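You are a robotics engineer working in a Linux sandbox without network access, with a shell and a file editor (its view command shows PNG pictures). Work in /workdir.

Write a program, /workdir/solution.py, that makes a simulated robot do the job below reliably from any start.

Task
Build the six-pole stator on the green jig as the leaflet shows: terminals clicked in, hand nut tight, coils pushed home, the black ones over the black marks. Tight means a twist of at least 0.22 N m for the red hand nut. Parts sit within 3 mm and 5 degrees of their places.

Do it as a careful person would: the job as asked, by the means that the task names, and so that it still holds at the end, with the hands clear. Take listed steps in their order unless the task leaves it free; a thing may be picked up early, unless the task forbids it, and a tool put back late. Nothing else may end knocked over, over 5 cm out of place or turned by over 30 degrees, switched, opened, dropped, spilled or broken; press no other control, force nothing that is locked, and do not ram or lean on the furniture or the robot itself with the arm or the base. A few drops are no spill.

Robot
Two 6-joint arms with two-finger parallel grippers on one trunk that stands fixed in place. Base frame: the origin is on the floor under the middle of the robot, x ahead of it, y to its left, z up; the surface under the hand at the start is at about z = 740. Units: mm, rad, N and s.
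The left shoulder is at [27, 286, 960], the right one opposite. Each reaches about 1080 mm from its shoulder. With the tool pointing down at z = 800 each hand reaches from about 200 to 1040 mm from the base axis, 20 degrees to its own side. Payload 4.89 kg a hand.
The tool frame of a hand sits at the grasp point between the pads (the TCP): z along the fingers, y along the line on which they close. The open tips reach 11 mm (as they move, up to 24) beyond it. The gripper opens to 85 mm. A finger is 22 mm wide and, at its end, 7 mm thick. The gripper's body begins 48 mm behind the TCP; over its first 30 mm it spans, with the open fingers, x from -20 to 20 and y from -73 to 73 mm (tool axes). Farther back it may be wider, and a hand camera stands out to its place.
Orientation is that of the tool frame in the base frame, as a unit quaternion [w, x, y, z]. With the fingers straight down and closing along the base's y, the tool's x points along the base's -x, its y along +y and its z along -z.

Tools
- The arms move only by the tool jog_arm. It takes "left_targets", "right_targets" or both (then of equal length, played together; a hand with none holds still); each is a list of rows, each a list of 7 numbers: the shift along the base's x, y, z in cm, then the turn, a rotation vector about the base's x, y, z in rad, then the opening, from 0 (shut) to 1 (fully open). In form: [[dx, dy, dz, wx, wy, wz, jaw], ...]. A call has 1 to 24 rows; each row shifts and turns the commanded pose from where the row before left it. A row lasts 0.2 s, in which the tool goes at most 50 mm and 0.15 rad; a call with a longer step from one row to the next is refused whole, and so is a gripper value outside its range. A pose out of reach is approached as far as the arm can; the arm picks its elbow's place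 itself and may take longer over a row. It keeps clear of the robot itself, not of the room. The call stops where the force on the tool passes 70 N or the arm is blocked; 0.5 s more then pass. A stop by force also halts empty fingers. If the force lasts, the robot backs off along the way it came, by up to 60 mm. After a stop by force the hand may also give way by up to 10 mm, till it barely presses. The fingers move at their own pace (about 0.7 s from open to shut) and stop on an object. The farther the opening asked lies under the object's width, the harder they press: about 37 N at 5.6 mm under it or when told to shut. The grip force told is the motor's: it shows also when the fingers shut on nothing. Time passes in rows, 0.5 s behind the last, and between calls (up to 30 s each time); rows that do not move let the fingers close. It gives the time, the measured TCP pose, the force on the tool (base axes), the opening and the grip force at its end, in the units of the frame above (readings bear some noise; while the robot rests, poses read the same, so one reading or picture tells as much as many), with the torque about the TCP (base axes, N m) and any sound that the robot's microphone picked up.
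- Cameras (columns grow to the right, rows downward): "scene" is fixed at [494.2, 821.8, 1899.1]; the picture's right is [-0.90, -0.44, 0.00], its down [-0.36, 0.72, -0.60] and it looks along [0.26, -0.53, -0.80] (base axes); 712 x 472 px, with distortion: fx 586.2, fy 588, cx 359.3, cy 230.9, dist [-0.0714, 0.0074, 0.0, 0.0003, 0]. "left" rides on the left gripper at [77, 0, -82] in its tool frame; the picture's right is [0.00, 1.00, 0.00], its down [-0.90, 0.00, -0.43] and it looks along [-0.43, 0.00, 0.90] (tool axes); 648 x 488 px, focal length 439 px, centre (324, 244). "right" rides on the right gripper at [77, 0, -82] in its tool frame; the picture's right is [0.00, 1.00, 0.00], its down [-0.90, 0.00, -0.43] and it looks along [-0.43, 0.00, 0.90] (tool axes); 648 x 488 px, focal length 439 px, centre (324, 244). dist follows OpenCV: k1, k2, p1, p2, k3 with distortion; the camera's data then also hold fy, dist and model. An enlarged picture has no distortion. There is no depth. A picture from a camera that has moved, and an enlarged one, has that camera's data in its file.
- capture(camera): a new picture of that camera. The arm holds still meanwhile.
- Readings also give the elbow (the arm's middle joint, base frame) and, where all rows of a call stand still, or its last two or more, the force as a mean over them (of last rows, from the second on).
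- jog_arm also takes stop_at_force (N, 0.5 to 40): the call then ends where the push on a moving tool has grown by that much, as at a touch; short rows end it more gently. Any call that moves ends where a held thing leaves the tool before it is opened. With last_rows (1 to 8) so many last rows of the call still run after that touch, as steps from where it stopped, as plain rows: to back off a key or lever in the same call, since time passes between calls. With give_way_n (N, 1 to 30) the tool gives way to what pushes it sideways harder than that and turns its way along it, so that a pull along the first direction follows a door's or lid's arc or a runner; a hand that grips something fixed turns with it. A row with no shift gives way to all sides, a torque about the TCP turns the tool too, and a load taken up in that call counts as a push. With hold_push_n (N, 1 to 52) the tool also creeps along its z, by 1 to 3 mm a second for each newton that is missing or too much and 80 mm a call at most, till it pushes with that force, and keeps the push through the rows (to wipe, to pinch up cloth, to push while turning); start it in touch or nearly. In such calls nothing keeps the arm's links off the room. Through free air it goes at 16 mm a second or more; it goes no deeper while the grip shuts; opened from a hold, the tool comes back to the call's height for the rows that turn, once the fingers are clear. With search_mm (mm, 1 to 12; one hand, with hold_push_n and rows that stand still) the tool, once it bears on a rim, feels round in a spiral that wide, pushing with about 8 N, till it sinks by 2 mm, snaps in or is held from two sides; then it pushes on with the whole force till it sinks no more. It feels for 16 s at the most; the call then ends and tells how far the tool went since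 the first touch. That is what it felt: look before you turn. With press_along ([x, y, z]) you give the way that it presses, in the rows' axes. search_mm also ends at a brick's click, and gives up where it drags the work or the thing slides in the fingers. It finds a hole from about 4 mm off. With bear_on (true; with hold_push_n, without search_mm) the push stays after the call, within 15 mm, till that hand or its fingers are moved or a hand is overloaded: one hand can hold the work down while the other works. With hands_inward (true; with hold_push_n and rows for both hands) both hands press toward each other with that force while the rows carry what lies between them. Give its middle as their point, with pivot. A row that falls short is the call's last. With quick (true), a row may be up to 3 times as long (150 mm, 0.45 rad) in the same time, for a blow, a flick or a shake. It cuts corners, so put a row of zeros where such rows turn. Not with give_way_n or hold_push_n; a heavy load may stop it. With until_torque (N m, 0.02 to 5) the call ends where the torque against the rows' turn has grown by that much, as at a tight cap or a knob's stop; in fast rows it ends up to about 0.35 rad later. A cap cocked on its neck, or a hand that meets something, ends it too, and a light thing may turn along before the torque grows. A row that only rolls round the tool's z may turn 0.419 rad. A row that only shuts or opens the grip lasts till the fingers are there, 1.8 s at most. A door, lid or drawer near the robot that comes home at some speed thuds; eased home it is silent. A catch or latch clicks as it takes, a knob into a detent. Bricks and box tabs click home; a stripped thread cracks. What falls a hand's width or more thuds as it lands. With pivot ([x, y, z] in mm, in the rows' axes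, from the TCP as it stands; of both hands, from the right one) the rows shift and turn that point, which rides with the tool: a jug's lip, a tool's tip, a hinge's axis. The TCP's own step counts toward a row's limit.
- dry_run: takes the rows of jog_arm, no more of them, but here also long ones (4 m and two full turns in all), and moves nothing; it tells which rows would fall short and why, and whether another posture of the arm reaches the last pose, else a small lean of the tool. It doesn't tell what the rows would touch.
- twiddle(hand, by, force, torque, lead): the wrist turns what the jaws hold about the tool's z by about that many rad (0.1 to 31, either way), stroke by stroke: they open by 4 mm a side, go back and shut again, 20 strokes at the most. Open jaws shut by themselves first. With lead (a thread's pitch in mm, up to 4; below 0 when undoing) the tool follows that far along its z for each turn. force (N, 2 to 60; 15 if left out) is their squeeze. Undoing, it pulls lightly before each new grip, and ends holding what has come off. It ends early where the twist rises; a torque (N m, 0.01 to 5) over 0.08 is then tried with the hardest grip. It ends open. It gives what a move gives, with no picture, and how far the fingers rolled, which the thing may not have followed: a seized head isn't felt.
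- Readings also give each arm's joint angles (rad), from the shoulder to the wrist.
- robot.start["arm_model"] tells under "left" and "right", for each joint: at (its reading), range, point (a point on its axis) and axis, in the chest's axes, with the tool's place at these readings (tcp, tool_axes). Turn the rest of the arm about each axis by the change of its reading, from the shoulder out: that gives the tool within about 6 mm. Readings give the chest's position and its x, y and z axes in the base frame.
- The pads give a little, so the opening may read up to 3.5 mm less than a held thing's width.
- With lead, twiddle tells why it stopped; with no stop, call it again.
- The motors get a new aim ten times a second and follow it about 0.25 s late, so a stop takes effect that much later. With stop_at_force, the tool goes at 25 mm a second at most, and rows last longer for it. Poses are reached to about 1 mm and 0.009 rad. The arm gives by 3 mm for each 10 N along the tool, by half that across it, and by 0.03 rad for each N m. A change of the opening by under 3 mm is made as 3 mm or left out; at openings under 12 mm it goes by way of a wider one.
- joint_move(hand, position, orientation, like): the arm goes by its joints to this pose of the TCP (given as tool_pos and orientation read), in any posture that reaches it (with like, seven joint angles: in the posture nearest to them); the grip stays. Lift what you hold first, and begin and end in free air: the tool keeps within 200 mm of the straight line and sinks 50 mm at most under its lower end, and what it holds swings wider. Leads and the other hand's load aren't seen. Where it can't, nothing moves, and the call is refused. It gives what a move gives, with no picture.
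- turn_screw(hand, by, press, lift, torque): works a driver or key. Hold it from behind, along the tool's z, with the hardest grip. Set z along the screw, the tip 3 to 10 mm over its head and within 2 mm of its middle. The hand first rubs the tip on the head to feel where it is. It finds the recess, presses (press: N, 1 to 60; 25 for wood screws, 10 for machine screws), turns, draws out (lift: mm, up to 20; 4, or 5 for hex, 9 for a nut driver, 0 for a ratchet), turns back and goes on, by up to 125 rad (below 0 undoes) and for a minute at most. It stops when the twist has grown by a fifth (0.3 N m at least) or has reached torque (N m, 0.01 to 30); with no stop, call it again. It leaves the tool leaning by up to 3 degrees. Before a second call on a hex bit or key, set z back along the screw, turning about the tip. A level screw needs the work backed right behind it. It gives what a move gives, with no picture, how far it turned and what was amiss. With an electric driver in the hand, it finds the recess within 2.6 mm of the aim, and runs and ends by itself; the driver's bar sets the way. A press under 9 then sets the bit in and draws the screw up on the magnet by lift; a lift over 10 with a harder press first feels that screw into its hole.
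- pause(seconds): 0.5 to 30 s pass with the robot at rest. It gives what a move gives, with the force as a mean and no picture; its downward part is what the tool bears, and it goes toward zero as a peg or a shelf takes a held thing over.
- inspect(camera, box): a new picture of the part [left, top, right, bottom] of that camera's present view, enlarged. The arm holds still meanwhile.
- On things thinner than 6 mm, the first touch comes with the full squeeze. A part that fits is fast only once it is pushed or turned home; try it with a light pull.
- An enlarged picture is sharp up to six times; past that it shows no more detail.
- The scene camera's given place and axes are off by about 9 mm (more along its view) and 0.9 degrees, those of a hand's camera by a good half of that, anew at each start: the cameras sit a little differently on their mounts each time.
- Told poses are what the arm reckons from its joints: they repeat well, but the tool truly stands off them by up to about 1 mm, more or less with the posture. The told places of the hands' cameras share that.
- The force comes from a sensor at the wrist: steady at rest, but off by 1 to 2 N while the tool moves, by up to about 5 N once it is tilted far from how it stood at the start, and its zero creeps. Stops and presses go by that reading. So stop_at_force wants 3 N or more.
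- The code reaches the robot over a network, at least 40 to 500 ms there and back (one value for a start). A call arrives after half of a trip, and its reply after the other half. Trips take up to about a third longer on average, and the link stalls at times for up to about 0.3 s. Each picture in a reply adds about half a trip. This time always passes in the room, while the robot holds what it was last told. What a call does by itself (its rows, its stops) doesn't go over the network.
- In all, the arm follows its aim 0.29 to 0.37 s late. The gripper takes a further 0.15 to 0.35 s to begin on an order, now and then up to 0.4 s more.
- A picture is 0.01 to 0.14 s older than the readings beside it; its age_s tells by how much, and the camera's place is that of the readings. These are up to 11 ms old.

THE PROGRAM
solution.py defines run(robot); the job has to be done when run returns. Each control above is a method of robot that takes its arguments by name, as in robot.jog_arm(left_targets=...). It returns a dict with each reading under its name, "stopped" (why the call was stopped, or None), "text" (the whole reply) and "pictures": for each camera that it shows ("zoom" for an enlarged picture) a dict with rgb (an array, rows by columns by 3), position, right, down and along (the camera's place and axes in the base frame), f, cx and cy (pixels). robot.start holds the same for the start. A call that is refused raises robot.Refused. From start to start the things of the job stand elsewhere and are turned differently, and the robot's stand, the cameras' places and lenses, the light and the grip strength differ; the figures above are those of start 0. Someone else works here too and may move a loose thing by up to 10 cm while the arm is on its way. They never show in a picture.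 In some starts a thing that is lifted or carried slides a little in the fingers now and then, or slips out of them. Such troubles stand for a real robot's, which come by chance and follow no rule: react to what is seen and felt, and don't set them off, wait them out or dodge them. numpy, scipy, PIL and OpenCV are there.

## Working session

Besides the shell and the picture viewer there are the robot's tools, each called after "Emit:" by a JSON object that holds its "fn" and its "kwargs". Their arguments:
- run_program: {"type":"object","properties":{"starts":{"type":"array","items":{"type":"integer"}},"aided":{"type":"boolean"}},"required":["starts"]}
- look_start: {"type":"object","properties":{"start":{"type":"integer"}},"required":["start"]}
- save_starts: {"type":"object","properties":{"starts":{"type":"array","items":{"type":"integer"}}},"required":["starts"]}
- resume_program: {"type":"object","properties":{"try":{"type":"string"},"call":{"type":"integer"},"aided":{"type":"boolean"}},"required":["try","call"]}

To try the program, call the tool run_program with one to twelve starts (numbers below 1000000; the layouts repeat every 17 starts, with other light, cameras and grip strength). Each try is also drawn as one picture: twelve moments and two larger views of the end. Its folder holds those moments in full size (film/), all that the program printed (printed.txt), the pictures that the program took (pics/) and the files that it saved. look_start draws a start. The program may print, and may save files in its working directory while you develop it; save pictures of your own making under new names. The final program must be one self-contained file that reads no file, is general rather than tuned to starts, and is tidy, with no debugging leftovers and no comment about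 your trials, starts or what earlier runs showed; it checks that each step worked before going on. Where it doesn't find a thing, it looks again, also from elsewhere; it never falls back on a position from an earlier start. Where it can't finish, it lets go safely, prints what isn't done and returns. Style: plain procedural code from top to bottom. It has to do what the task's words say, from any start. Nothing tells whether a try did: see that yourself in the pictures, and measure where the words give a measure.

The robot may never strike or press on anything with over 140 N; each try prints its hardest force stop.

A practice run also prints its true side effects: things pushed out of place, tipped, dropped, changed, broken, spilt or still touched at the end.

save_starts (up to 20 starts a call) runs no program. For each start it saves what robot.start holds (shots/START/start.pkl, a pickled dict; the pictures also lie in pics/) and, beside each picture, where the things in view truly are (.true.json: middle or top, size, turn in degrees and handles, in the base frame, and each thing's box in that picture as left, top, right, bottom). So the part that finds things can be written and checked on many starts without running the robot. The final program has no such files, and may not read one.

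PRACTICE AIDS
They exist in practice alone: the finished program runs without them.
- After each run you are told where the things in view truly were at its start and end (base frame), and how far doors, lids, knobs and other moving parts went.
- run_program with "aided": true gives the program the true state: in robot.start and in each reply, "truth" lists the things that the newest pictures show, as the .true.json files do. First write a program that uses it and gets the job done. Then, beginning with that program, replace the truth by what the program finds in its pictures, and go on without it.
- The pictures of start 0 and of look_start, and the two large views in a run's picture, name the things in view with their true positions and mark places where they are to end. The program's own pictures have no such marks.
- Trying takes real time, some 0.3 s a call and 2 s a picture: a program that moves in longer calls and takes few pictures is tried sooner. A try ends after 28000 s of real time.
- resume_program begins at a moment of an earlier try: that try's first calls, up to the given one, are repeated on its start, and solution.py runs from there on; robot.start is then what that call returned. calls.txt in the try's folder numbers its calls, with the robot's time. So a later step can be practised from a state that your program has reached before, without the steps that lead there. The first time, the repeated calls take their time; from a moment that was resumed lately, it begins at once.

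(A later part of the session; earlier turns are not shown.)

```bash
cd /workdir; cat src/a_geom.py src/b_parts.py src/c_fit.py
```

```text
import functools
import itertools
import math

import cv2
import numpy as np
from scipy.ndimage import gaussian_filter
from scipy.optimize import least_squares
from scipy.spatial.transform import Rotation

# ----------------------------------------------------------------------------
# Poses are 4 x 4 matrices; lengths are in mm, angles in rad.
# ----------------------------------------------------------------------------

X, Y, Z = np.eye(3)
DOWN = np.diag([-1.0, 1.0, -1.0])
DEG = math.pi / 180


def dot(a, b):
    return np.einsum("...i,...i->...", a, b)


def unit(v):
    v = np.asarray(v, float)
    return v / np.sqrt(dot(v, v) + 1e-24)[..., None]


def turn(vector):
    return cv2.Rodrigues(np.asarray(vector, float))[0]


def turn_of(R):
    return Rotation.from_matrix(R).as_rotvec()


def turn_between(a, b):
    """The smallest rotation that takes direction a to direction b."""
    axis = np.cross(a, b)
    if np.linalg.norm(axis) < 1e-6 and a @ b < 0:
        return turn(math.pi * unit(np.cross(a, X if abs(a[0]) < 0.7 else Y)))
    return turn(unit(axis) * math.atan2(np.linalg.norm(axis), a @ b))


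def pose(p=(0, 0, 0), R=None):
    T = np.eye(4)
    T[:3, 3] = p
    if R is not None:
        T[:3, :3] = R
    return T


def spin(angle):
    return pose(R=turn(angle * Z))


def inverse(T):
    return np.linalg.inv(T)


def place(T, points):
    return np.asarray(points, float) @ T[:3, :3].T + T[:3, 3]


def shifted(T, by):
    return pose(T[:3, 3] + by, T[:3, :3])


def gap(A, B):
    """Distance and angle between two poses."""
    return np.linalg.norm(A[:3, 3] - B[:3, 3]), np.linalg.norm(turn_of(A[:3, :3].T @ B[:3, :3]))


def wrap(angle, period=2 * math.pi):
    return (angle + period / 2) % period - period / 2


def heading(angle):
    return np.array([math.cos(angle), math.sin(angle), 0.0])


# ----------------------------------------------------------------------------
# Shapes. A shape holds points on its edges, for matching with pictures, and
# slabs (outlines with a thickness), for hidden lines and clearances.
# ----------------------------------------------------------------------------

GRID = 0.25
PROBES = np.linspace(0.01, 0.99, 12)[:, None]


def circle(radius, at=(0, 0)):
    a = np.linspace(0, 2 * math.pi, 48 if radius > 6 else 32, endpoint=False)
    return np.c_[at[0] + radius * np.cos(a), at[1] + radius * np.sin(a)]


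def rectangle(x0, x1, y0, y1):
    return np.array([[x0, y0], [x1, y0], [x1, y1], [x0, y1]], float)


def turned(outline, angle):
    return np.asarray(outline, float) @ turn(angle * Z)[:2, :2].T


def edge_points(a, b, side1, side2, spacing=1.0):
    """Rows of point, tangent and the two faces' normals along the edges from a to b."""
    rows = []
    for p, q, n1, n2 in zip(a, b, side1, side2):
        count = max(1, round(np.linalg.norm(q - p) / spacing))
        along = (np.arange(count)[:, None] + 0.5) / count
        rows.append(np.c_[p + along * (q - p), np.tile(np.r_[unit(q - p), n1, n2], (count, 1))])
    return np.vstack(rows)


def skin(rings, ends=(-1, 1), spacing=1.0):
    """Edges of the surface through (outline, z) rings; ends are the end faces' normals, 0 for none."""
    rings = [np.c_[outline, np.full(len(outline), z)] for outline, z in rings]
    faces = [unit(np.cross(np.roll(a + b, -1, 0) - a - b, b - a)) for a, b in zip(rings, rings[1:])]
    sides = [np.tile(ends[0] * Z, (len(rings[0]), 1))] + faces + [np.tile(ends[1] * Z, (len(rings[0]), 1))]
    rows = [edge_points(ring, np.roll(ring, -1, 0), sides[k], sides[k + 1], spacing)
            for k, ring in enumerate(rings) if sides[k].any() and sides[k + 1].any()]
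    rows += [edge_points(a, b, np.roll(face, 1, 0), face, spacing)
             for a, b, face in zip(rings, rings[1:], faces) if abs(a[0, 2] - b[0, 2]) > 0.7]
    return np.vstack(rows)


def slab(outline, z0, z1, holes=()):
    """A solid as a map of the distance from its outline, between two heights."""
    corner = outline.min(0) - 12
    mask = np.zeros(np.ceil((outline.max(0) + 12 - corner) / GRID).astype(int)[::-1], np.uint8)
    for value, line in [(1, outline)] + [(0, hole) for hole in holes]:
        cv2.fillPoly(mask, [np.round((line - corner) / GRID * 16).astype(np.int32)], value, shift=4)
    distance = (cv2.distanceTransform(1 - mask, cv2.DIST_L2, 5) - cv2.distanceTransform(mask, cv2.DIST_L2, 5)) * GRID
    low, high = np.r_[outline.min(0), z0], np.r_[outline.max(0), z1]
    return dict(map=distance, corner=corner, low=low, high=high, back=np.eye(4),
                middle=(low + high) / 2, radius=np.linalg.norm(high - low) / 2)


def moved_slabs(slabs, T):
    back = inverse(T)
    return [dict(piece, back=piece["back"] @ back, middle=place(T, piece["middle"])) for piece in slabs]


def prism(outline, z0, z1, holes=(), spacing=1.0):
    edges = [skin([(outline, z0), (outline, z1)], spacing=spacing)]
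    edges += [skin([(hole[::-1], z0), (hole[::-1], z1)], spacing=min(spacing, 1.0)) for hole in holes]
    return dict(edges=np.vstack(edges), slabs=[slab(outline, z0, z1, holes)])


def lathe(profile, spacing=1.0):
    """A turned part from its (radius, z) profile, bottom to top."""
    unit_circle = circle(max(r for r, _ in profile)) / max(r for r, _ in profile)
    slabs = [slab(circle(min(r0, r1)), z0, z1) for (r0, z0), (r1, z1) in zip(profile, profile[1:]) if z1 > z0]
    return dict(edges=skin([(r * unit_circle, z) for r, z in profile], spacing=spacing), slabs=slabs)


def marking(outline, z, spacing=1.0):
    ring = np.c_[outline, np.full(len(outline), z)]
    up = np.tile(Z, (len(ring), 1))
    return dict(edges=edge_points(ring, np.roll(ring, -1, 0), up, up, spacing), slabs=[])


def moved(shape, T):
    edges = (shape["edges"].reshape(-1, 4, 3) @ T[:3, :3].T).reshape(-1, 12)
    edges[:, :3] += T[:3, 3]
    return dict(edges=edges, slabs=moved_slabs(shape["slabs"], T))


def joined(*shapes):
    return dict(edges=np.vstack([s["edges"] for s in shapes]), slabs=[b for s in shapes for b in s["slabs"]])


def outline_distance(piece, x, y):
    """Distance of points, in the slab's frame, from its outline; below zero inside."""
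    rows, columns = piece["map"].shape
    u, v = (x - piece["corner"][0]) / GRID + 0.5, (y - piece["corner"][1]) / GRID + 0.5
    inner_u, inner_v = np.minimum(np.maximum(u, 0), columns - 1), np.minimum(np.maximum(v, 0), rows - 1)
    return piece["map"][inner_v.astype(int), inner_u.astype(int)] + GRID * np.hypot(u - inner_u, v - inner_v)


def body_points(slabs, spacing):
    """Points on a grid that fill the slabs."""
    found = []
    for piece in slabs:
        axes = [np.linspace(a, b, 2 * math.ceil((b - a) / spacing) + 1)[1::2] for a, b in zip(piece["low"], piece["high"])]
        points = np.stack(np.meshgrid(*axes), -1).reshape(-1, 3)
        found.append(place(inverse(piece["back"]), points[outline_distance(piece, points[:, 0], points[:, 1]) < 0]))
    return np.vstack(found)


def clearance(slabs, points, enough=20.0):
    """The least distance of the points from the slabs, up to enough; below zero if one lies inside."""
    least = enough
    points = np.ascontiguousarray(points.T)
    low, high = points.min(1), points.max(1)
    for piece in slabs:
        if math.dist(piece["middle"], np.minimum(np.maximum(piece["middle"], low), high)) > piece["radius"] + least:
            continue
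        local = piece["back"][:3, :3] @ points + piece["back"][:3, 3:]
        beyond = np.maximum(piece["low"][:, None] - local, local - piece["high"][:, None])
        near = beyond.max(0) < least
        if near.any():
            across, along = outline_distance(piece, local[0, near], local[1, near]), beyond[2, near]
            outside = np.hypot(np.maximum(across, 0), np.maximum(along, 0))
            least = min(least, (outside + np.minimum(np.maximum(across, along), 0)).min())
    return least


def share_inside(slabs, points):
    inside = np.zeros(len(points), bool)
    for piece in slabs:
        x, y, z = place(piece["back"], points).T
        inside |= (outline_distance(piece, x, y) < 0) & (z > piece["low"][2]) & (z < piece["high"][2])
    return inside.mean()


def hidden(slabs, points, eye, margin=0.0):
    """Which points have a slab between them and the eye."""
    covered = np.zeros(len(points), bool)
    if not len(points) or not slabs:
        return covered
    points = np.ascontiguousarray(points.T)
    middle = points.mean(1)
    spread, sight = np.linalg.norm(points - middle[:, None], axis=0).max(), eye - middle
    aside = np.array([piece["middle"] for piece in slabs]) - middle
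    aside -= np.clip(aside @ sight / (sight @ sight), 0, 1)[:, None] * sight
    for piece, distance in zip(slabs, np.linalg.norm(aside, axis=1)):
        if distance > piece["radius"] + spread + margin:
            continue
        start = piece["back"][:3, :3] @ points + piece["back"][:3, 3:]
        ray = place(piece["back"], eye)[:, None] - start + 1e-9
        a, b = (piece["low"][:, None] - margin - start) / ray, (piece["high"][:, None] + margin - start) / ray
        enter, leave = np.maximum(np.minimum(a, b).max(0), 0), np.minimum(np.maximum(a, b).min(0), 1)
        cut = np.flatnonzero((leave > enter) & ~covered)
        if len(cut):
            steps = enter[cut] + (leave - enter)[cut] * PROBES
            x, y = start[:2, None, cut] + steps * ray[:2, None, cut]
            covered[cut] = (outline_distance(piece, x, y) < margin - 0.3).any(0)
    return covered


# ----------------------------------------------------------------------------
# The parts, the jig and the gripper. In the jig's frame the origin lies on the
# seat of the first pack, the black marks along x and the key along -y.
# ----------------------------------------------------------------------------

PACK_HEIGHT, PLATE_HEIGHT, COLLAR_HEIGHT, NUT_HEIGHT = 4.6, 6.0, 20.0, 21.0
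STACK_TOP = 3 * PACK_HEIGHT
PLATE_TOP = STACK_TOP + PLATE_HEIGHT
COLLAR_TOP = PLATE_TOP + COLLAR_HEIGHT
JIG_HEIGHT, JIG_BASE, MANDREL_TOP, STUD_TOP = 40.0, -28.0, 19.7, 53.6
PEDESTAL_HEIGHT = 14.0
RIVET_HOLES = [21.2 * heading(a * DEG) for a in (90, 210, 330)]
TERMINAL_HOLES = [21.3 * heading(a * DEG) for a in (30, 150, 270)]


def keyed_bore():
    a = np.linspace(-80 * DEG, 260 * DEG, 46)
    return np.vstack([13.9 * np.c_[np.cos(a), np.sin(a)], [[-2.45, -16.7], [2.45, -16.7]]])


def rounded(half_width, half_height, radius):
    return np.array([[sx * (half_width - radius) + radius * math.cos(a), sy * (half_height - radius) + radius * math.sin(a)]
                     for k, (sx, sy) in enumerate([(1, 1), (-1, 1), (-1, -1), (1, -1)])
                     for a in (np.linspace(0, 90, 5) + 90 * k) * DEG])


def sixfold(sector):
    return np.vstack([turned(sector, k * 60 * DEG) for k in range(6)])


def pack_shape():
    pole = [[28, -6], [50.5, -6], [53, -4.5], [53, 4.5], [50.5, 6], [28, 6], [28, 16.17]]
    return prism(sixfold(pole), 0, PACK_HEIGHT, [keyed_bore()] + [circle(3.0, at) for at in RIVET_HOLES])


def plate_shape():
    holes = [keyed_bore()] + [circle(5.2, at) for at in RIVET_HOLES] + [circle(2.0, at) for at in TERMINAL_HOLES]
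    return prism(circle(27.5), 0, PLATE_HEIGHT, holes, 0.7)


def nut_shape(radius=18.5, flute_at=21.4, flute=6.4):
    lobe = 30 * DEG - math.acos((radius ** 2 + flute_at ** 2 - flute ** 2) / (2 * radius * flute_at))
    half = math.acos((flute ** 2 + flute_at ** 2 - radius ** 2) / (2 * flute * flute_at))
    sector = [radius * heading(a) for a in np.linspace(-lobe, lobe, 5)]
    sector += [flute_at * heading(30 * DEG) - flute * heading(30 * DEG + a) for a in np.linspace(half, -half, 9)[1:-1]]
    return joined(prism(sixfold(np.array(sector)[:, :2]), 7, NUT_HEIGHT, [circle(4.35)], 0.7),
                  prism(circle(10.0), 0, 7, [circle(3.6)], 0.7))


def coil_shape():
    """The window runs along x; the flanges' long sides stand along z."""
    flange, winding, window = rounded(13.45, 14.5, 2.0), rounded(12.4, 13.6, 4.7), [rectangle(-7.35, 7.35, -8.45, 8.45)]
    core = dict(edges=skin([(winding, -8.4), (winding, 8.4)], (1, -1), 0.7), slabs=[slab(winding, -8.4, 8.4)])
    return moved(joined(prism(flange, -10, -8.4, window, 0.7), prism(flange, 8.4, 10, window, 0.7), core),
                 pose(R=np.array([Y, Z, X]).T))


def jig_shape():
    marks = [marking(side * outline, JIG_BASE + 0.3) for side in (1, -1)
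             for outline in (rectangle(43.77, 71.58, -12.12, 12.12), rectangle(46.7, 68.66, -8.4, 8.4))]
    holes = [marking(circle(3.2, at), 0) for at in RIVET_HOLES]
    base = dict(edges=np.zeros((0, 12)), slabs=[slab(rectangle(-75, 75, -75, 75), -JIG_HEIGHT, JIG_BASE)])
    return joined(base, *marks, *holes, lathe([(26.87, JIG_BASE + 0.3), (26.87, 0)]),
                  lathe([(13.6, 0), (13.6, 16.95), (11.2, MANDREL_TOP)]), prism(rectangle(-2, 2, -16.2, -13), 0, 15.4),
                  lathe([(3.95, MANDREL_TOP), (3.95, 51.6), (3.0, STUD_TOP)]))


def leaflet_shape():
    """The origin lies on the table under the middle of the leaflet's foot; it leans toward x."""
    prints = [rectangle(86.5, 155.5, 10, 78.5), np.array([[-15.5, 11], [8.5, 65], [-59.5, 84], [-87.5, 29.5]])]
    sheet = joined(*[marking(outline, 0, 3.0) for outline in prints + [rectangle(-210, 210, 0, 297)]])
    sheet["slabs"] = [slab(rectangle(-210, 210, 0, 297), -150, -0.5)]
    return moved(sheet, pose((0, 0, 5), turn(-90 * DEG * Z) @ turn(60 * DEG * X)))


def rack_shape():
    screws = [dict(edges=np.zeros((0, 12)), slabs=[slab(circle(5, (x, y)), 5, 7.5)]) for x in (-20, 20) for y in (-41, 41)]
    return joined(prism(rectangle(-28, 28, -49, 49), 0, 5), prism(rectangle(-11, 11, -49, 49), 5, 12.5), *screws,
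                  *[marking(circle(2.6, (0, y)), 12.5) for y in (-36, 0, 36)])


JIG, LEAFLET, RACK = jig_shape(), leaflet_shape(), rack_shape()
PEDESTAL = lathe([(22, 0), (22, PEDESTAL_HEIGHT), (12, PEDESTAL_HEIGHT), (12, 19), (5, 19), (5, 22)])
MARKS = [slab(side * rectangle(44, 71, -12, 12), JIG_BASE, JIG_BASE + 0.2) for side in (1, -1)]
KEYWAY = marking(keyed_bore()[[-3, -2, -1, 0]], 0, 0.3)
SHAPES = {
    "pack": pack_shape(),
    "rivet": lathe([(1.35, 0), (2.5, 3), (2.5, 20), (4.7, 20), (4.7, 23.4), (4.1, 24)], 0.4),
    "plate": plate_shape(),
    "terminal": lathe([(0.8, 0), (1.76, 1.8), (1.76, 5), (4.4, 5), (4.4, 14), (3, 14), (3, 17), (4.4, 17), (4.4, 19)], 0.4),
    "collar": prism(circle(16.0), 0, COLLAR_HEIGHT, [circle(4.75)], 0.7),
    "nut": nut_shape(),
    "black coil": coil_shape(),
    "copper coil": coil_shape(),
}

# How each part can lie: its direction that points up, and the turn after which it looks the same.
COIL_RESTS = [(Z, 180), (Y, 180), (X, 180)]
RESTS = {
    "pack": [(Z, 60)],
    "rivet": [(Z, 0), (unit([1, 0, 0.15]), 360), (-Z, 0)],
    "plate": [(Z, 120)],
    "terminal": [(X, 360), (-Z, 0)],
    "collar": [(Z, 0), (X, 180)],
    "nut": [(Z, 60), (-Z, 60), (Y, 360)],
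    "black coil": COIL_RESTS,
    "copper coil": COIL_RESTS,
}
POINTS = {kind: shape["edges"][:, :3].copy() for kind, shape in SHAPES.items()}
MIDDLES = {kind: (points.min(0) + points.max(0)) / 2 for kind, points in POINTS.items()}
SIZES = {kind: np.linalg.norm(points - MIDDLES[kind], axis=1).max() for kind, points in POINTS.items()}
SPACINGS = {kind: (len(body_points(shape["slabs"], 1.0)) / 600) ** (1 / 3) for kind, shape in SHAPES.items()}
BODIES = {kind: body_points(shape["slabs"], SPACINGS[kind]) for kind, shape in SHAPES.items()}


def resting(kind, up, yaw=0.0, at=(0, 0, 0)):
    """The pose of a part that lies with this side up, its middle over a point of a level surface."""
    T = spin(yaw) @ pose(R=turn_between(up, Z))
    return shifted(T, at - np.r_[place(T, MIDDLES[kind])[:2], (POINTS[kind] @ T[2, :3]).min()])


def block(x0, x1, y0, y1, z0, z1, spacing):
    """A box as a slab and as points on its faces."""
    axes = [np.linspace(a, b, math.ceil((b - a) / spacing) + 1) for a, b in ((x0, x1), (y0, y1), (z0, z1))]
    points = np.stack(np.meshgrid(*axes), -1).reshape(-1, 3)
    on_face = np.any(np.isclose(points, (x0, y0, z0)) | np.isclose(points, (x1, y1, z1)), axis=1)
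    return slab(rectangle(x0, x1, y0, y1), z0, z1), points[on_face]


FINGER = [block(-11, 11, 0, 7, -37.5, 0, 2.8), block(-7.5, 7.5, 7, 14, -42, -5, 3.5),
          block(-14, 14, 0, 27, -58, -38, 5), block(-20, 20, 0, 45, -90, -58, 7)]
HAND = [block(-20, 20, -60, 60, -78, -48, 7), block(-45, 45, -45, 45, -240, -78, 12),
        block(45, 98, -18, 18, -115, -68, 7)]


def tip_reach(opening):
    """How far the fingertips lie beyond the TCP at this opening."""
    return math.sqrt(57.15 ** 2 - (opening / 2 - 5.9) ** 2) - 32.9


def finger_frames(opening):
    return [spin(a) @ pose((0, opening / 2, tip_reach(opening))) for a in (0, math.pi)]


def finger_slabs(T, opening):
    return [piece for frame in finger_frames(opening) for piece in moved_slabs([piece for piece, _ in FINGER], T @ frame)]


@functools.lru_cache(maxsize=256)
def gripper_points(opening):
    return np.vstack([place(frame, points) for frame in finger_frames(opening) for _, points in FINGER]
                     + [points for _, points in HAND])


# ----------------------------------------------------------------------------
# Matching shapes with pictures. A view is a picture with its camera's pose.
# ----------------------------------------------------------------------------

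def project(view, points):
    """Pixel positions and depths of points."""
    local = place(inverse(view["T"]), points)
    depth = np.maximum(local[..., 2], 1.0)
    return view["f"] * local[..., :2] / depth[..., None] + view["centre"], depth


def point_at(view, pixel, height):
    """Where the ray through a pixel meets a level plane."""
    ray = view["T"][:3, :3] @ np.r_[(np.asarray(pixel) - view["centre"]) / view["f"], 1.0]
    return view["T"][:3, 3] + ray * (height - view["T"][2, 3]) / min(ray[2], -1e-3)


def in_frame(view, pixels, border=3):
    u, v = pixels[..., 0], pixels[..., 1]
    return (np.minimum(u, view["rgb"].shape[1] - 1 - u) > border) & (np.minimum(v, view["rgb"].shape[0] - 1 - v) > border)


def visible_edges(view, shape, T, cover=(), most=600):
    """Points and tangents, in the shape's frame, of the edges that the view shows."""
    eye = place(inverse(T), view["T"][:3, 3])
    points, tangents, side1, side2 = shape["edges"].reshape(-1, 4, 3).transpose(1, 0, 2)
    rays = unit(eye - points)
    face1, face2, bend = dot(rays, side1), dot(rays, side2), dot(side1, side2)
    keep = (face1 * face2 < 0) | (((bend < 0.85) | (bend > 0.99999)) & (face1 > 0) & (face2 > 0))
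    keep = np.flatnonzero(keep & (np.abs(dot(rays, tangents)) < 0.95))
    keep = keep[in_frame(view, project(view, place(T, points[keep]))[0])]
    keep = keep[np.linspace(0, len(keep) - 1, min(len(keep), most)).astype(int)]
    keep = keep[~hidden(shape["slabs"], points[keep] + 0.25 * unit(side1[keep] + side2[keep]) + 0.3 * rays[keep], eye)]
    keep = keep[~hidden(view["fingers"] + list(cover), place(T, points[keep]), view["T"][:3, 3], 0.7)]
    return points[keep], tangents[keep]


def edge_normals(view, T, points, tangents):
    pixels, depth = project(view, place(T, points))
    along = unit(project(view, place(T, points + 0.1 * tangents))[0] - pixels)
    return pixels, np.c_[-along[:, 1], along[:, 0]], depth


def smooth_image(view):
    if "smooth" not in view:
        view["smooth"] = cv2.GaussianBlur(view["rgb"].astype(np.float32), (0, 0), 0.7)
    return view["smooth"]


def edge_offsets(view, pixels, normals, reach):
    """How far along each normal the likeliest edge lies, in pixels, and how sure it is (0 to 1)."""
    steps = np.arange(-math.ceil(reach) - 2, math.ceil(reach) + 2.1, 0.5)
    profile = 0
    for aside in (-1.5, 0.0, 1.5):
        spots = (pixels + aside * normals[:, ::-1] * [1, -1])[:, None] + steps[:, None] * normals[:, None]
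        profile = profile + cv2.remap(smooth_image(view), spots.astype(np.float32), None, cv2.INTER_CUBIC,
                                      borderMode=cv2.BORDER_REPLICATE) / 3
    change = profile[:, 3:] - profile[:, :-3]
    slope = np.sqrt(dot(change, change)) / 1.5
    middle = slope[:, 1:-1]
    at = (steps[3:] + steps[:-3])[1:-1] / 2
    peak = (middle >= slope[:, :-2]) & (middle > slope[:, 2:])
    merit = peak * np.sqrt(middle) * np.exp(-(at / reach) ** 2)
    best, row = merit.argmax(1), np.arange(len(pixels))
    before, here, after = slope[row, best], slope[row, best + 1], slope[row, best + 2]
    fraction = np.clip(0.5 * (before - after) / np.minimum(before - 2 * here + after, -1e-6), -0.5, 0.5)
    return at[best] + 0.5 * fraction, peak[row, best] * np.clip((here - 2.0) / 6.0, 0, 1)


def fit(views, shape, start, spread, reach=(2.0, 1.2, 0.7, 0.4, 0.3), cover=(), axes=None, most=600):
    """Pulls the shape's edges onto those in the views.

    spread tells how far the pose may leave start: three shifts and three turns, along axes.
    Returns the pose and the share of the visible edges that were found.
    """
    T, axes = start.copy(), np.eye(3) if axes is None else axes
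    stiffness = np.diag(1 / np.asarray(spread, float) ** 2)
    share = 0.0
    for width in reach:
        marks = []
        for view in views:
            points, tangents = visible_edges(view, shape, T, cover, most)
            if len(points) < 8:
                continue
            pixels, normals, depth = edge_normals(view, T, points, tangents)
            pixel_reach = max(1.6, width * view["f"] / np.median(depth))
            offsets, sure = edge_offsets(view, pixels, normals, pixel_reach)
            marks.append((view, points, normals, pixels + offsets[:, None] * normals, sure, pixel_reach))
        if not marks:
            return start, 0.0
        for _ in range(3):
            away = np.r_[(T[:3, 3] - start[:3, 3]) @ axes, turn_of(T[:3, :3] @ start[:3, :3].T) @ axes]
            left, right, found = stiffness.copy(), -stiffness @ away, []
            for view, points, normals, targets, sure, pixel_reach in marks:
                world = place(T, points)
                pixels, depth = project(view, world)
                miss = dot(targets - pixels, normals)
                slant = dot(view["centre"] - pixels, normals)
                pull = (np.c_[view["f"] * normals, slant] / depth[:, None]) @ view["T"][:3, :3].T
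                rows = np.c_[pull @ axes, np.cross(world - T[:3, 3], pull) @ axes]
                scale = max(0.5, 0.35 * pixel_reach)
                weight = 0.15 * sure / (1 + (miss / scale) ** 2) ** 2 / scale ** 2
                left += rows.T @ (rows * weight[:, None])
                right += rows.T @ (weight * miss)
                found.append((sure > 0.15) & (np.abs(miss) < np.maximum(0.9, 0.2 * view["f"] / depth)))
            step = np.linalg.solve(left, right)
            T = pose(T[:3, 3] + axes @ step[:3], turn(axes @ step[3:]) @ T[:3, :3])
        share = np.concatenate(found).sum() / max(40, sum(map(len, found)))
    return T, share


def edge_maps(view, scale):
    """For eight directions, how clearly an edge runs through each pixel of the shrunk picture."""
    if view.get("scale") != scale:
        small = cv2.resize(view["rgb"].astype(np.float32), None, fx=scale, fy=scale, interpolation=cv2.INTER_AREA)
        small = cv2.GaussianBlur(small, (0, 0), 0.6)
        dx, dy = cv2.Sobel(small, -1, 1, 0) / 8, cv2.Sobel(small, -1, 0, 1) / 8
        xx, xy, yy = dot(dx, dx), dot(dx, dy), dot(dy, dy)
        strength = np.sqrt(xx + yy)
        strength = np.maximum(strength - 2.0, 0) / (strength + 6.0)
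        cosine, sine = (xx - yy) / (xx + yy + 1e-6), 2 * xy / (xx + yy + 1e-6)
        agree = [0.5 + 0.5 * math.cos(a) * cosine + 0.5 * math.sin(a) * sine for a in np.arange(8) * math.pi / 4]
        view.update(scale=scale, maps=[cv2.GaussianBlur(strength * np.square(share * share), (0, 0), 0.6) for share in agree])
    return view["maps"]


def seek_scale(view, point, grain):
    """How much the picture may be shrunk for a pixel to span this grain at the point."""
    return min(1.0, round(project(view, point)[1] / view["f"] / grain, 2))


def seek(view, shape, guesses, span, grain=0.6, cover=(), plane=Z, peaks=1, scale=None):
    """Slides each guessed pose over the picture by up to span; returns (score, pose), best first."""
    scale = scale or seek_scale(view, guesses[0][:3, 3], grain)
    room = math.ceil(span * view["f"] / project(view, guesses[0][:3, 3])[1] * scale)
    padded = [cv2.copyMakeBorder(m, *[room + 1] * 4, cv2.BORDER_CONSTANT, value=0) for m in edge_maps(view, scale)]
    results = []
    for T in guesses:
        points, tangents = visible_edges(view, shape, T, (), 240)
        shown = ~hidden(cover, place(T, points), view["T"][:3, 3], 0.7)
        if shown.sum() < 12:
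            continue
        pixels, normals, _ = edge_normals(view, T, points[shown], tangents[shown])
        cells = np.round((pixels + 0.5) * scale + 0.5).astype(int)
        kinds = np.round(np.arctan2(normals[:, 1], normals[:, 0]) * 8 / math.pi).astype(int) % 8
        total = np.zeros((2 * room + 1, 2 * room + 1), np.float32)
        for (u, v), k in zip(cells, kinds):
            total += padded[k][v:v + 2 * room + 1, u:u + 2 * room + 1]
        for _ in range(peaks):
            v, u = np.unravel_index(total.argmax(), total.shape)
            pixel = project(view, T[:3, 3])[0] + np.array([u - room, v - room]) / scale
            ray = view["T"][:3, :3] @ np.r_[(pixel - view["centre"]) / view["f"], 1.0]
            at = view["T"][:3, 3] + ray * ((T[:3, 3] - view["T"][:3, 3]) @ plane) / (ray @ plane)
            results.append((total[v, u] / (len(cells) + 0.4 * np.sum(~shown) + 10), pose(at, T[:3, :3])))
            cv2.circle(total, (int(u), int(v)), 12, 0, -1)
    return sorted(results, key=lambda result: -result[0])


def sweep(view, shape, guesses, grain, peaks):
    """Like seek, but over the whole view, which it redraws as seen from far above the shape's top."""
    top = place(guesses[0], shape["edges"][:, :3])[:, 2].max()
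    middle = point_at(view, view["centre"], top)
    span = min(450.0, 0.9 * np.linalg.norm(middle - view["T"][:3, 3]))
    steps = np.arange(-span, span, grain)
    points = middle + np.dstack([*np.meshgrid(steps, -steps), np.zeros((len(steps), len(steps)))])
    pixels, depth = project(view, points)
    blurred = cv2.GaussianBlur(view["rgb"], (0, 0), 0.4 * grain * view["f"] / np.median(depth))
    above = dict(rgb=cv2.remap(blurred, pixels.astype(np.float32), None, cv2.INTER_LINEAR, borderMode=cv2.BORDER_REPLICATE),
                 f=1e4 / grain, centre=np.full(2, span / grain), T=pose(middle + 1e4 * Z, turn(math.pi * X)), fingers=[])
    return seek(above, shape, [shifted(T, np.r_[middle[:2], 0]) for T in guesses], span, grain, peaks=peaks)
```

```bash
cd /workdir; cat src/d_arm.py src/e_survey.py
```

```text
# ----------------------------------------------------------------------------
# Moving the arms and taking pictures.
# ----------------------------------------------------------------------------

HANDS = ("left", "right")
FULL_OPENING = 85.0
CAMERA_MOUNT = pose((77, 0, -82), np.array([Y, unit([-0.9023, 0, -0.431]), unit([-0.431, 0, 0.9023])]).T)
ROLL_LIMIT = 2.9
TRAVEL_HEIGHT = 135.0

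cell = {}   # the robot, its last reply, the table's height, the jig's pose, what lies about and what has gone wrong
arms = {}   # for each hand: its build, its commanded pose and opening, its hold and its camera's corrections


def set_up(robot):
    cell.update(robot=robot, reply=robot.start, table=740.0, jig=None, fixtures=[], parts=[], built=[],
                record=[], snapped=False, lead=None, failed=[])
    for hand in HANDS:
        model = robot.start["arm_model"][hand]
        points, axes = np.array(model["point"]), np.array(model["axis"])
        arms[hand] = dict(
            base=points[0] + robot.start["chest position"],
            span=sum(np.linalg.norm(np.cross(b - a, axes[1])) for a, b in (points[[1, 3]], points[[3, 4]])),
            offset=(points[6] - points[0]) @ axes[1], wrist=abs((points[6] - points[5]) @ axes[5]),
            length=abs((np.array(model["tcp"]) - points[5]) @ axes[6]),
            opening=FULL_OPENING, hold=None, parked=False, mount=np.eye(4), shift=np.zeros(3), bias=np.zeros(3))
        arms[hand]["aim"] = tool_pose(hand)


def other(hand):
    return HANDS[1 - HANDS.index(hand)]


def tool_pose(hand):
    w, x, y, z = cell["reply"][hand + "_orientation"]
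    return pose(cell["reply"][hand + "_tool_pos"] + arms[hand]["bias"], Rotation.from_quat([x, y, z, w]).as_matrix())


def opening_of(hand):
    return cell["reply"][hand + "_opening"]


def force_on(hand):
    return np.array(cell["reply"][hand + "_contact_force"])


def posture(hand, T):
    """At one pose or many: how far the arm is stretched (1 is straight), its wrist's roll and its forearm's end."""
    arm = arms[hand]
    wrist = T[..., :3, 3] - arm["length"] * T[..., :3, 2] - arm["base"]
    swing = np.arctan2(wrist[..., 1], wrist[..., 0]) - np.arcsin(
        arm["offset"] / np.maximum(np.hypot(wrist[..., 0], wrist[..., 1]), abs(arm["offset"])))
    side = np.stack([-np.sin(swing), np.cos(swing), 0 * swing], -1)
    ahead = unit(np.cross(T[..., :3, 2], side))
    forearm = wrist - arm["wrist"] * ahead - arm["offset"] * side
    roll = np.arctan2(dot(ahead, T[..., :3, 1]), -dot(ahead, T[..., :3, 0]))
    return np.linalg.norm(forearm, axis=-1) / arm["span"], roll, forearm + arm["base"]


def reachable(hand, T, most=0.985, roll_limit=ROLL_LIMIT):
    """Whether the arm can take the pose, or each of many, clear of the table and of where the other hand is parked."""
    stretch, roll, forearm = posture(hand, T)
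    across = T[..., 1, 3] * np.sign(arms[other(hand)]["base"][1])
    return ((stretch > 0.3) & (stretch < most) & (np.abs(roll) < roll_limit)
            & (forearm[..., 2] > cell["table"] + 85) & (across < 80 + 0.4 * T[..., 0, 3]))


def poses_between(hand, A, B, step):
    """Poses along the straight line, with the wrist rolling the way that its joint allows."""
    rolls = [posture(hand, T)[1] for T in (A, B)]
    first, last = [T[:3, :3] @ turn(-roll * Z) for T, roll in zip((A, B), rolls)]
    swing = turn_of(last @ first.T)
    count = max(1, math.ceil(gap(A, B)[0] / step), math.ceil((np.linalg.norm(swing) + abs(rolls[1] - rolls[0])) / 0.145))
    return [pose(A[:3, 3] + s * (B - A)[:3, 3], turn(s * swing) @ first @ turn((rolls[0] + s * (rolls[1] - rolls[0])) * Z))
            for s in np.arange(1, count + 1) / count]


def within_reach(hand, T):
    """The pose, drawn level toward the shoulder if the arm would be stretched out at it."""
    inward = unit((arms[hand]["base"] - place(T, -arms[hand]["length"] * Z)) * [1, 1, 0])
    return next((P for P in (shifted(T, by * inward) for by in range(0, 400, 2)) if posture(hand, P)[0] < 0.995), T)


def take_in(reply):
    """Keeps a reply, and notes a snap that was heard and the place where a hand finds itself empty."""
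    cell["reply"] = reply
    cell["snapped"] |= "snap" in reply["text"] or "click" in reply["text"]
    if "left the tool" in (reply["stopped"] or ""):
        cell["reply"] = dict(cell["robot"].pause(seconds=1.0), stopped=reply["stopped"])
    for hand in HANDS:
        if arms[hand]["hold"] and opening_of(hand) < arms[hand]["opening"] + 2:
            arms[hand]["hold"], cell["lead"] = None, place(tool_pose(hand), (0, 0, 20))


def jog(hand, waypoints=(), opening=None, step=40.0, rest=1, **options):
    """Moves through the waypoints and rests for some rows, unless it is stopped on the way."""
    arm = arms[hand]
    if opening is not None:
        arm["opening"] = min(FULL_OPENING, max(0.0, opening))
    path = [arm["aim"]]
    for T in waypoints:
        for P in [] if np.allclose(path[-1], T) else poses_between(hand, path[-1], T, step):
            P = within_reach(hand, P)
            path += [P] if gap(path[-1], P)[0] < 48 else poses_between(hand, path[-1], P, step)
    path += [path[-1]] * rest
    for first in range(0, len(path) - 1, 24):
        piece = path[first:first + 25]
        rows = [[*((B - A)[:3, 3] / 10).tolist(), *turn_of(B[:3, :3] @ A[:3, :3].T).tolist(), arm["opening"] / FULL_OPENING]
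                for A, B in zip(piece, piece[1:])]
        take_in(cell["robot"].jog_arm(**{hand + "_targets": rows}, **options))
        (distance, angle), load = gap(piece[-1], tool_pose(hand)), np.linalg.norm(force_on(hand))
        stopped = cell["reply"]["stopped"] or "out of reach" in cell["reply"]["text"]
        lost = distance > 1.3 + 0.7 * load or angle > 0.02 + 0.003 * load
        arm["aim"] = tool_pose(hand) if stopped or lost else piece[-1]
        if stopped:
            break


def move_by(hand, by):
    jog(hand, [shifted(arms[hand]["aim"], by)], step=10.0)


def set_opening(hand, opening):
    jog(hand, opening=opening)


def sync(hand):
    """In free air, takes the measured pose as the one that further moves start from."""
    arms[hand]["aim"] = tool_pose(hand)


def lifted(T, height=TRAVEL_HEIGHT):
    """The pose, raised if need be until the gripper is this far over the table."""
    return shifted(T, max(0.0, cell["table"] + height - place(T, gripper_points(0.0))[:, 2].min()) * Z)


def room_at(T, opening=FULL_OPENING):
    return clearance(cell["fixtures"], place(T, gripper_points(opening)))


def travel(hand, T, opening=None):
    """Goes up, across and down to a pose in free air, round any fixture in the way. Returns whether it got there."""
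    if not arms[other(hand)]["parked"] and not arms[other(hand)]["hold"] and not park(other(hand)):
        return False
    arms[hand]["parked"] = False
    start, end = lifted(arms[hand]["aim"]), lifted(T)
    way = [start, end]
    if min(room_at(P) for P in poses_between(hand, start, end, 40.0)[::2]) < min(12, room_at(start) - 1, room_at(end) - 1):
        way = [start, shifted(start, -90 * X), shifted(end, -90 * X), end]
    jog(hand, way + [T], opening, rest=2)
    sync(hand)
    return gap(T, tool_pose(hand))[0] < 6


def park(hand):
    """Takes the hand out of the other's way. Returns whether it got there."""
    T = pose((430, math.copysign(480, arms[hand]["base"][1]), cell["table"] + 270), DOWN)
    start = lifted(arms[hand]["aim"], TRAVEL_HEIGHT + 20)
    jog(hand, [start, shifted(start, -60 * unit((start[:3, 3] - arms[hand]["base"]) * [1, 1, 0])), T])
    sync(hand)
    arms[hand]["parked"] = gap(T, tool_pose(hand))[0] < 50
    return arms[hand]["parked"]


def camera_pose(hand, T):
    return T @ CAMERA_MOUNT @ arms[hand]["mount"]


def look(hand, point=None, radius=None):
    """A view from the hand's camera: whole, or enlarged to show this much about a point."""
    if point is None:
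        picture = cell["robot"].capture(camera=hand)["pictures"][hand]
    else:
        whole = cell["robot"].start["pictures"][hand]
        size = np.array(whole["rgb"].shape[1::-1])
        now = dict(T=camera_pose(hand, tool_pose(hand)), f=whole["f"], centre=np.array([whole["cx"], whole["cy"]]))
        pixel, depth = project(now, point)
        half = size * np.clip(radius * whole["f"] / depth / size[1], 1 / 12, 0.49)
        middle = np.clip(pixel, half, size - half)
        picture = cell["robot"].inspect(camera=hand, box=np.r_[middle - half, middle + half].tolist())["pictures"]["zoom"]
    axes = Rotation.from_matrix(np.array([picture["right"], picture["down"], picture["along"]]).T).as_matrix()
    tool = pose(picture["position"] + arms[hand]["shift"], axes) @ inverse(CAMERA_MOUNT)
    change = tool[:3, 3] - tool_pose(hand)[:3, 3]
    arms[hand]["bias"] = arms[hand]["bias"] + change
    arms[hand]["aim"] = shifted(arms[hand]["aim"], change)
    return dict(rgb=picture["rgb"], f=picture["f"], centre=np.array([picture["cx"], picture["cy"]]) - 0.5, hand=hand,
                tool=tool, T=camera_pose(hand, tool), fingers=finger_slabs(tool, opening_of(hand)))


def viewing_pose(hand, point, distance, roll=0.0, lean=0.0, swing=0.0):
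    """A reachable pose that shows the point just above the picture's middle, leaning no more than it must."""
    toward = point - arms[hand]["base"]
    yaw = math.atan2(toward[1], toward[0]) + swing
    for tilt in np.arange(lean, 1.2, 0.1):
        R = turn(yaw * Z) @ turn(-tilt * Y) @ DOWN @ turn(roll * Z)
        T = pose(point - R @ place(CAMERA_MOUNT, distance * unit([0, -0.12, 1])), R)
        if reachable(hand, T, 0.97) and room_at(T) > 12:
            return T
    return None


# ----------------------------------------------------------------------------
# Finding the jig, and by it how the hand cameras truly sit.
# ----------------------------------------------------------------------------

OVERVIEW = [(x * side, y) for y, side in ((300, 1), (70, -1), (-150, 1), (-370, -1)) for x in (-125, 125)]


def nearer_hand(point):
    return min(HANDS, key=lambda hand: math.dist(arms[hand]["base"], point))


def view_from_above(point, distance=390.0, lean=0.0, swing=0.0):
    """A whole view of this point, or None if no hand can take one."""
    for hand in (nearer_hand(point), other(nearer_hand(point))):
        T = viewing_pose(hand, point, distance, 0.0, lean, swing)
        if T is not None:
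            travel(hand, T, FULL_OPENING)
            return look(hand)
    return None


def table_relative(view):
    """The picture's colours as multiples of the table's."""
    if "relative" not in view:
        image = smooth_image(view) + 1
        sample = image[::4, ::4].reshape(-1, 3)
        sample = sample[(sample.min(1) > 0.62 * sample.max(1)) & (sample.sum(1) >= np.median(sample.sum(1)))]
        view["relative"] = image / (np.median(sample, 0) if len(sample) > 50 else 150.0).astype(np.float32)
    return view["relative"]


def blobs(view, mask, height):
    """Place, on a level plane, and seen area in square mm of each patch of the mask."""
    _, _, sizes, middles = cv2.connectedComponentsWithStats(mask.astype(np.uint8))
    found = []
    for size, middle in zip(sizes[1:, cv2.CC_STAT_AREA], middles[1:]):
        point = point_at(view, middle, height)
        if size >= 8 and np.linalg.norm(point - view["T"][:3, 3]) < 620:
            found.append((point, size * (project(view, point)[1] / view["f"]) ** 2))
    return found


def best_of(fits):
    return max(fits, key=lambda result: result[1], default=(None, 0.0))


def find_jig():
    """Looks over the table until it sees the jig. Returns its rough pose, or None."""
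    for x, y in ((700, 100), (780, 200), (620, 0), (780, -100), (600, 300), (600, -280), (800, 420), (800, -380), (450, 0)):
        view = view_from_above(np.array([x, y, cell["table"]]), 430)
        if view is None:
            continue
        red, green, blue = table_relative(view).transpose(2, 0, 1)
        for point, area in blobs(view, (green > 1.25 * red) & (green > 1.08 * blue), cell["table"] + 12):
            if 11000 < area < 28000:
                seat = np.r_[point[:2], cell["table"] + JIG_HEIGHT]
                results = seek(view, JIG, [pose(seat) @ spin(a * DEG) for a in range(0, 360, 4)], 35, 1.2)
                T, share = best_of(fit([view], JIG, T, (15, 15, 15, 0.02, 0.02, 0.1), (4, 3, 2, 1.2, 0.8)) for _, T in results[:4])
                if share > 0.6:
                    return T
    return None


def calibrate(hand, jig):
    """Looks at the jig from several sides and works out where the camera sits. Returns the jig's pose or None."""
    seen = []
    middle = place(jig, (0, 0, -5))
    for roll, lean, swing in ((0, -0.3, 0), (-1.2, 0, 0), (-2.2, 0.3, 0), (0, 0.6, 0.5), (0, 0.6, -0.5), (1.2, 0, 0), (2.2, 0.3, 0)):
        T = viewing_pose(hand, middle, 260, roll, lean, swing)
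        if T is None or place(T, (0, 0, 11))[2] < cell["table"] + JIG_HEIGHT + 85:
            continue
        travel(hand, T, FULL_OPENING)
        view = look(hand, middle, 80)
        for _, T in seek(view, JIG, [jig @ spin(a * DEG) for a in (-3, 0, 3)], 25)[:1]:
            T, share = fit([view], JIG, T, (15, 15, 15, 0.03, 0.03, 0.05), (3, 2, 1.2, 0.7, 0.4, 0.3))
            if share > 0.6:
                seen.append((view["tool"], inverse(view["T"]) @ T))
    if len(seen) < 4:
        return None

    def unpack(x):
        return pose(x[:3], turn(x[3:6])), jig @ pose(x[6:9], turn(x[9:12]))

    def misses(x):
        mount, T = unpack(x)
        errors = [inverse(T) @ tool @ CAMERA_MOUNT @ mount @ in_camera for tool, in_camera in seen]
        return np.concatenate([np.r_[E[:3, 3], 150 * turn_of(E[:3, :3])] / 0.2 for E in errors] + [x[:3] / 6, x[3:6] / 0.01])

    solved = least_squares(misses, np.zeros(12), loss="soft_l1")
    solved = least_squares(misses, solved.x, loss="cauchy", f_scale=2.0)
    arms[hand]["mount"], T = unpack(solved.x)
    return T


def locate_jig():
    """Finds the jig and makes both arms agree on its place."""
    rough = find_jig()
    by_right = None if rough is None else calibrate("right", rough)
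    by_left = None if by_right is None else calibrate("left", rough)
    if by_left is None:
        return False
    cell["jig"] = pose(by_left[:3, 3]) @ spin(math.atan2(by_left[1, 0], by_left[0, 0]))
    cell["table"] = by_left[2, 3] - JIG_HEIGHT
    arms["right"]["shift"] = (by_left - by_right)[:3, 3]
    return True
```

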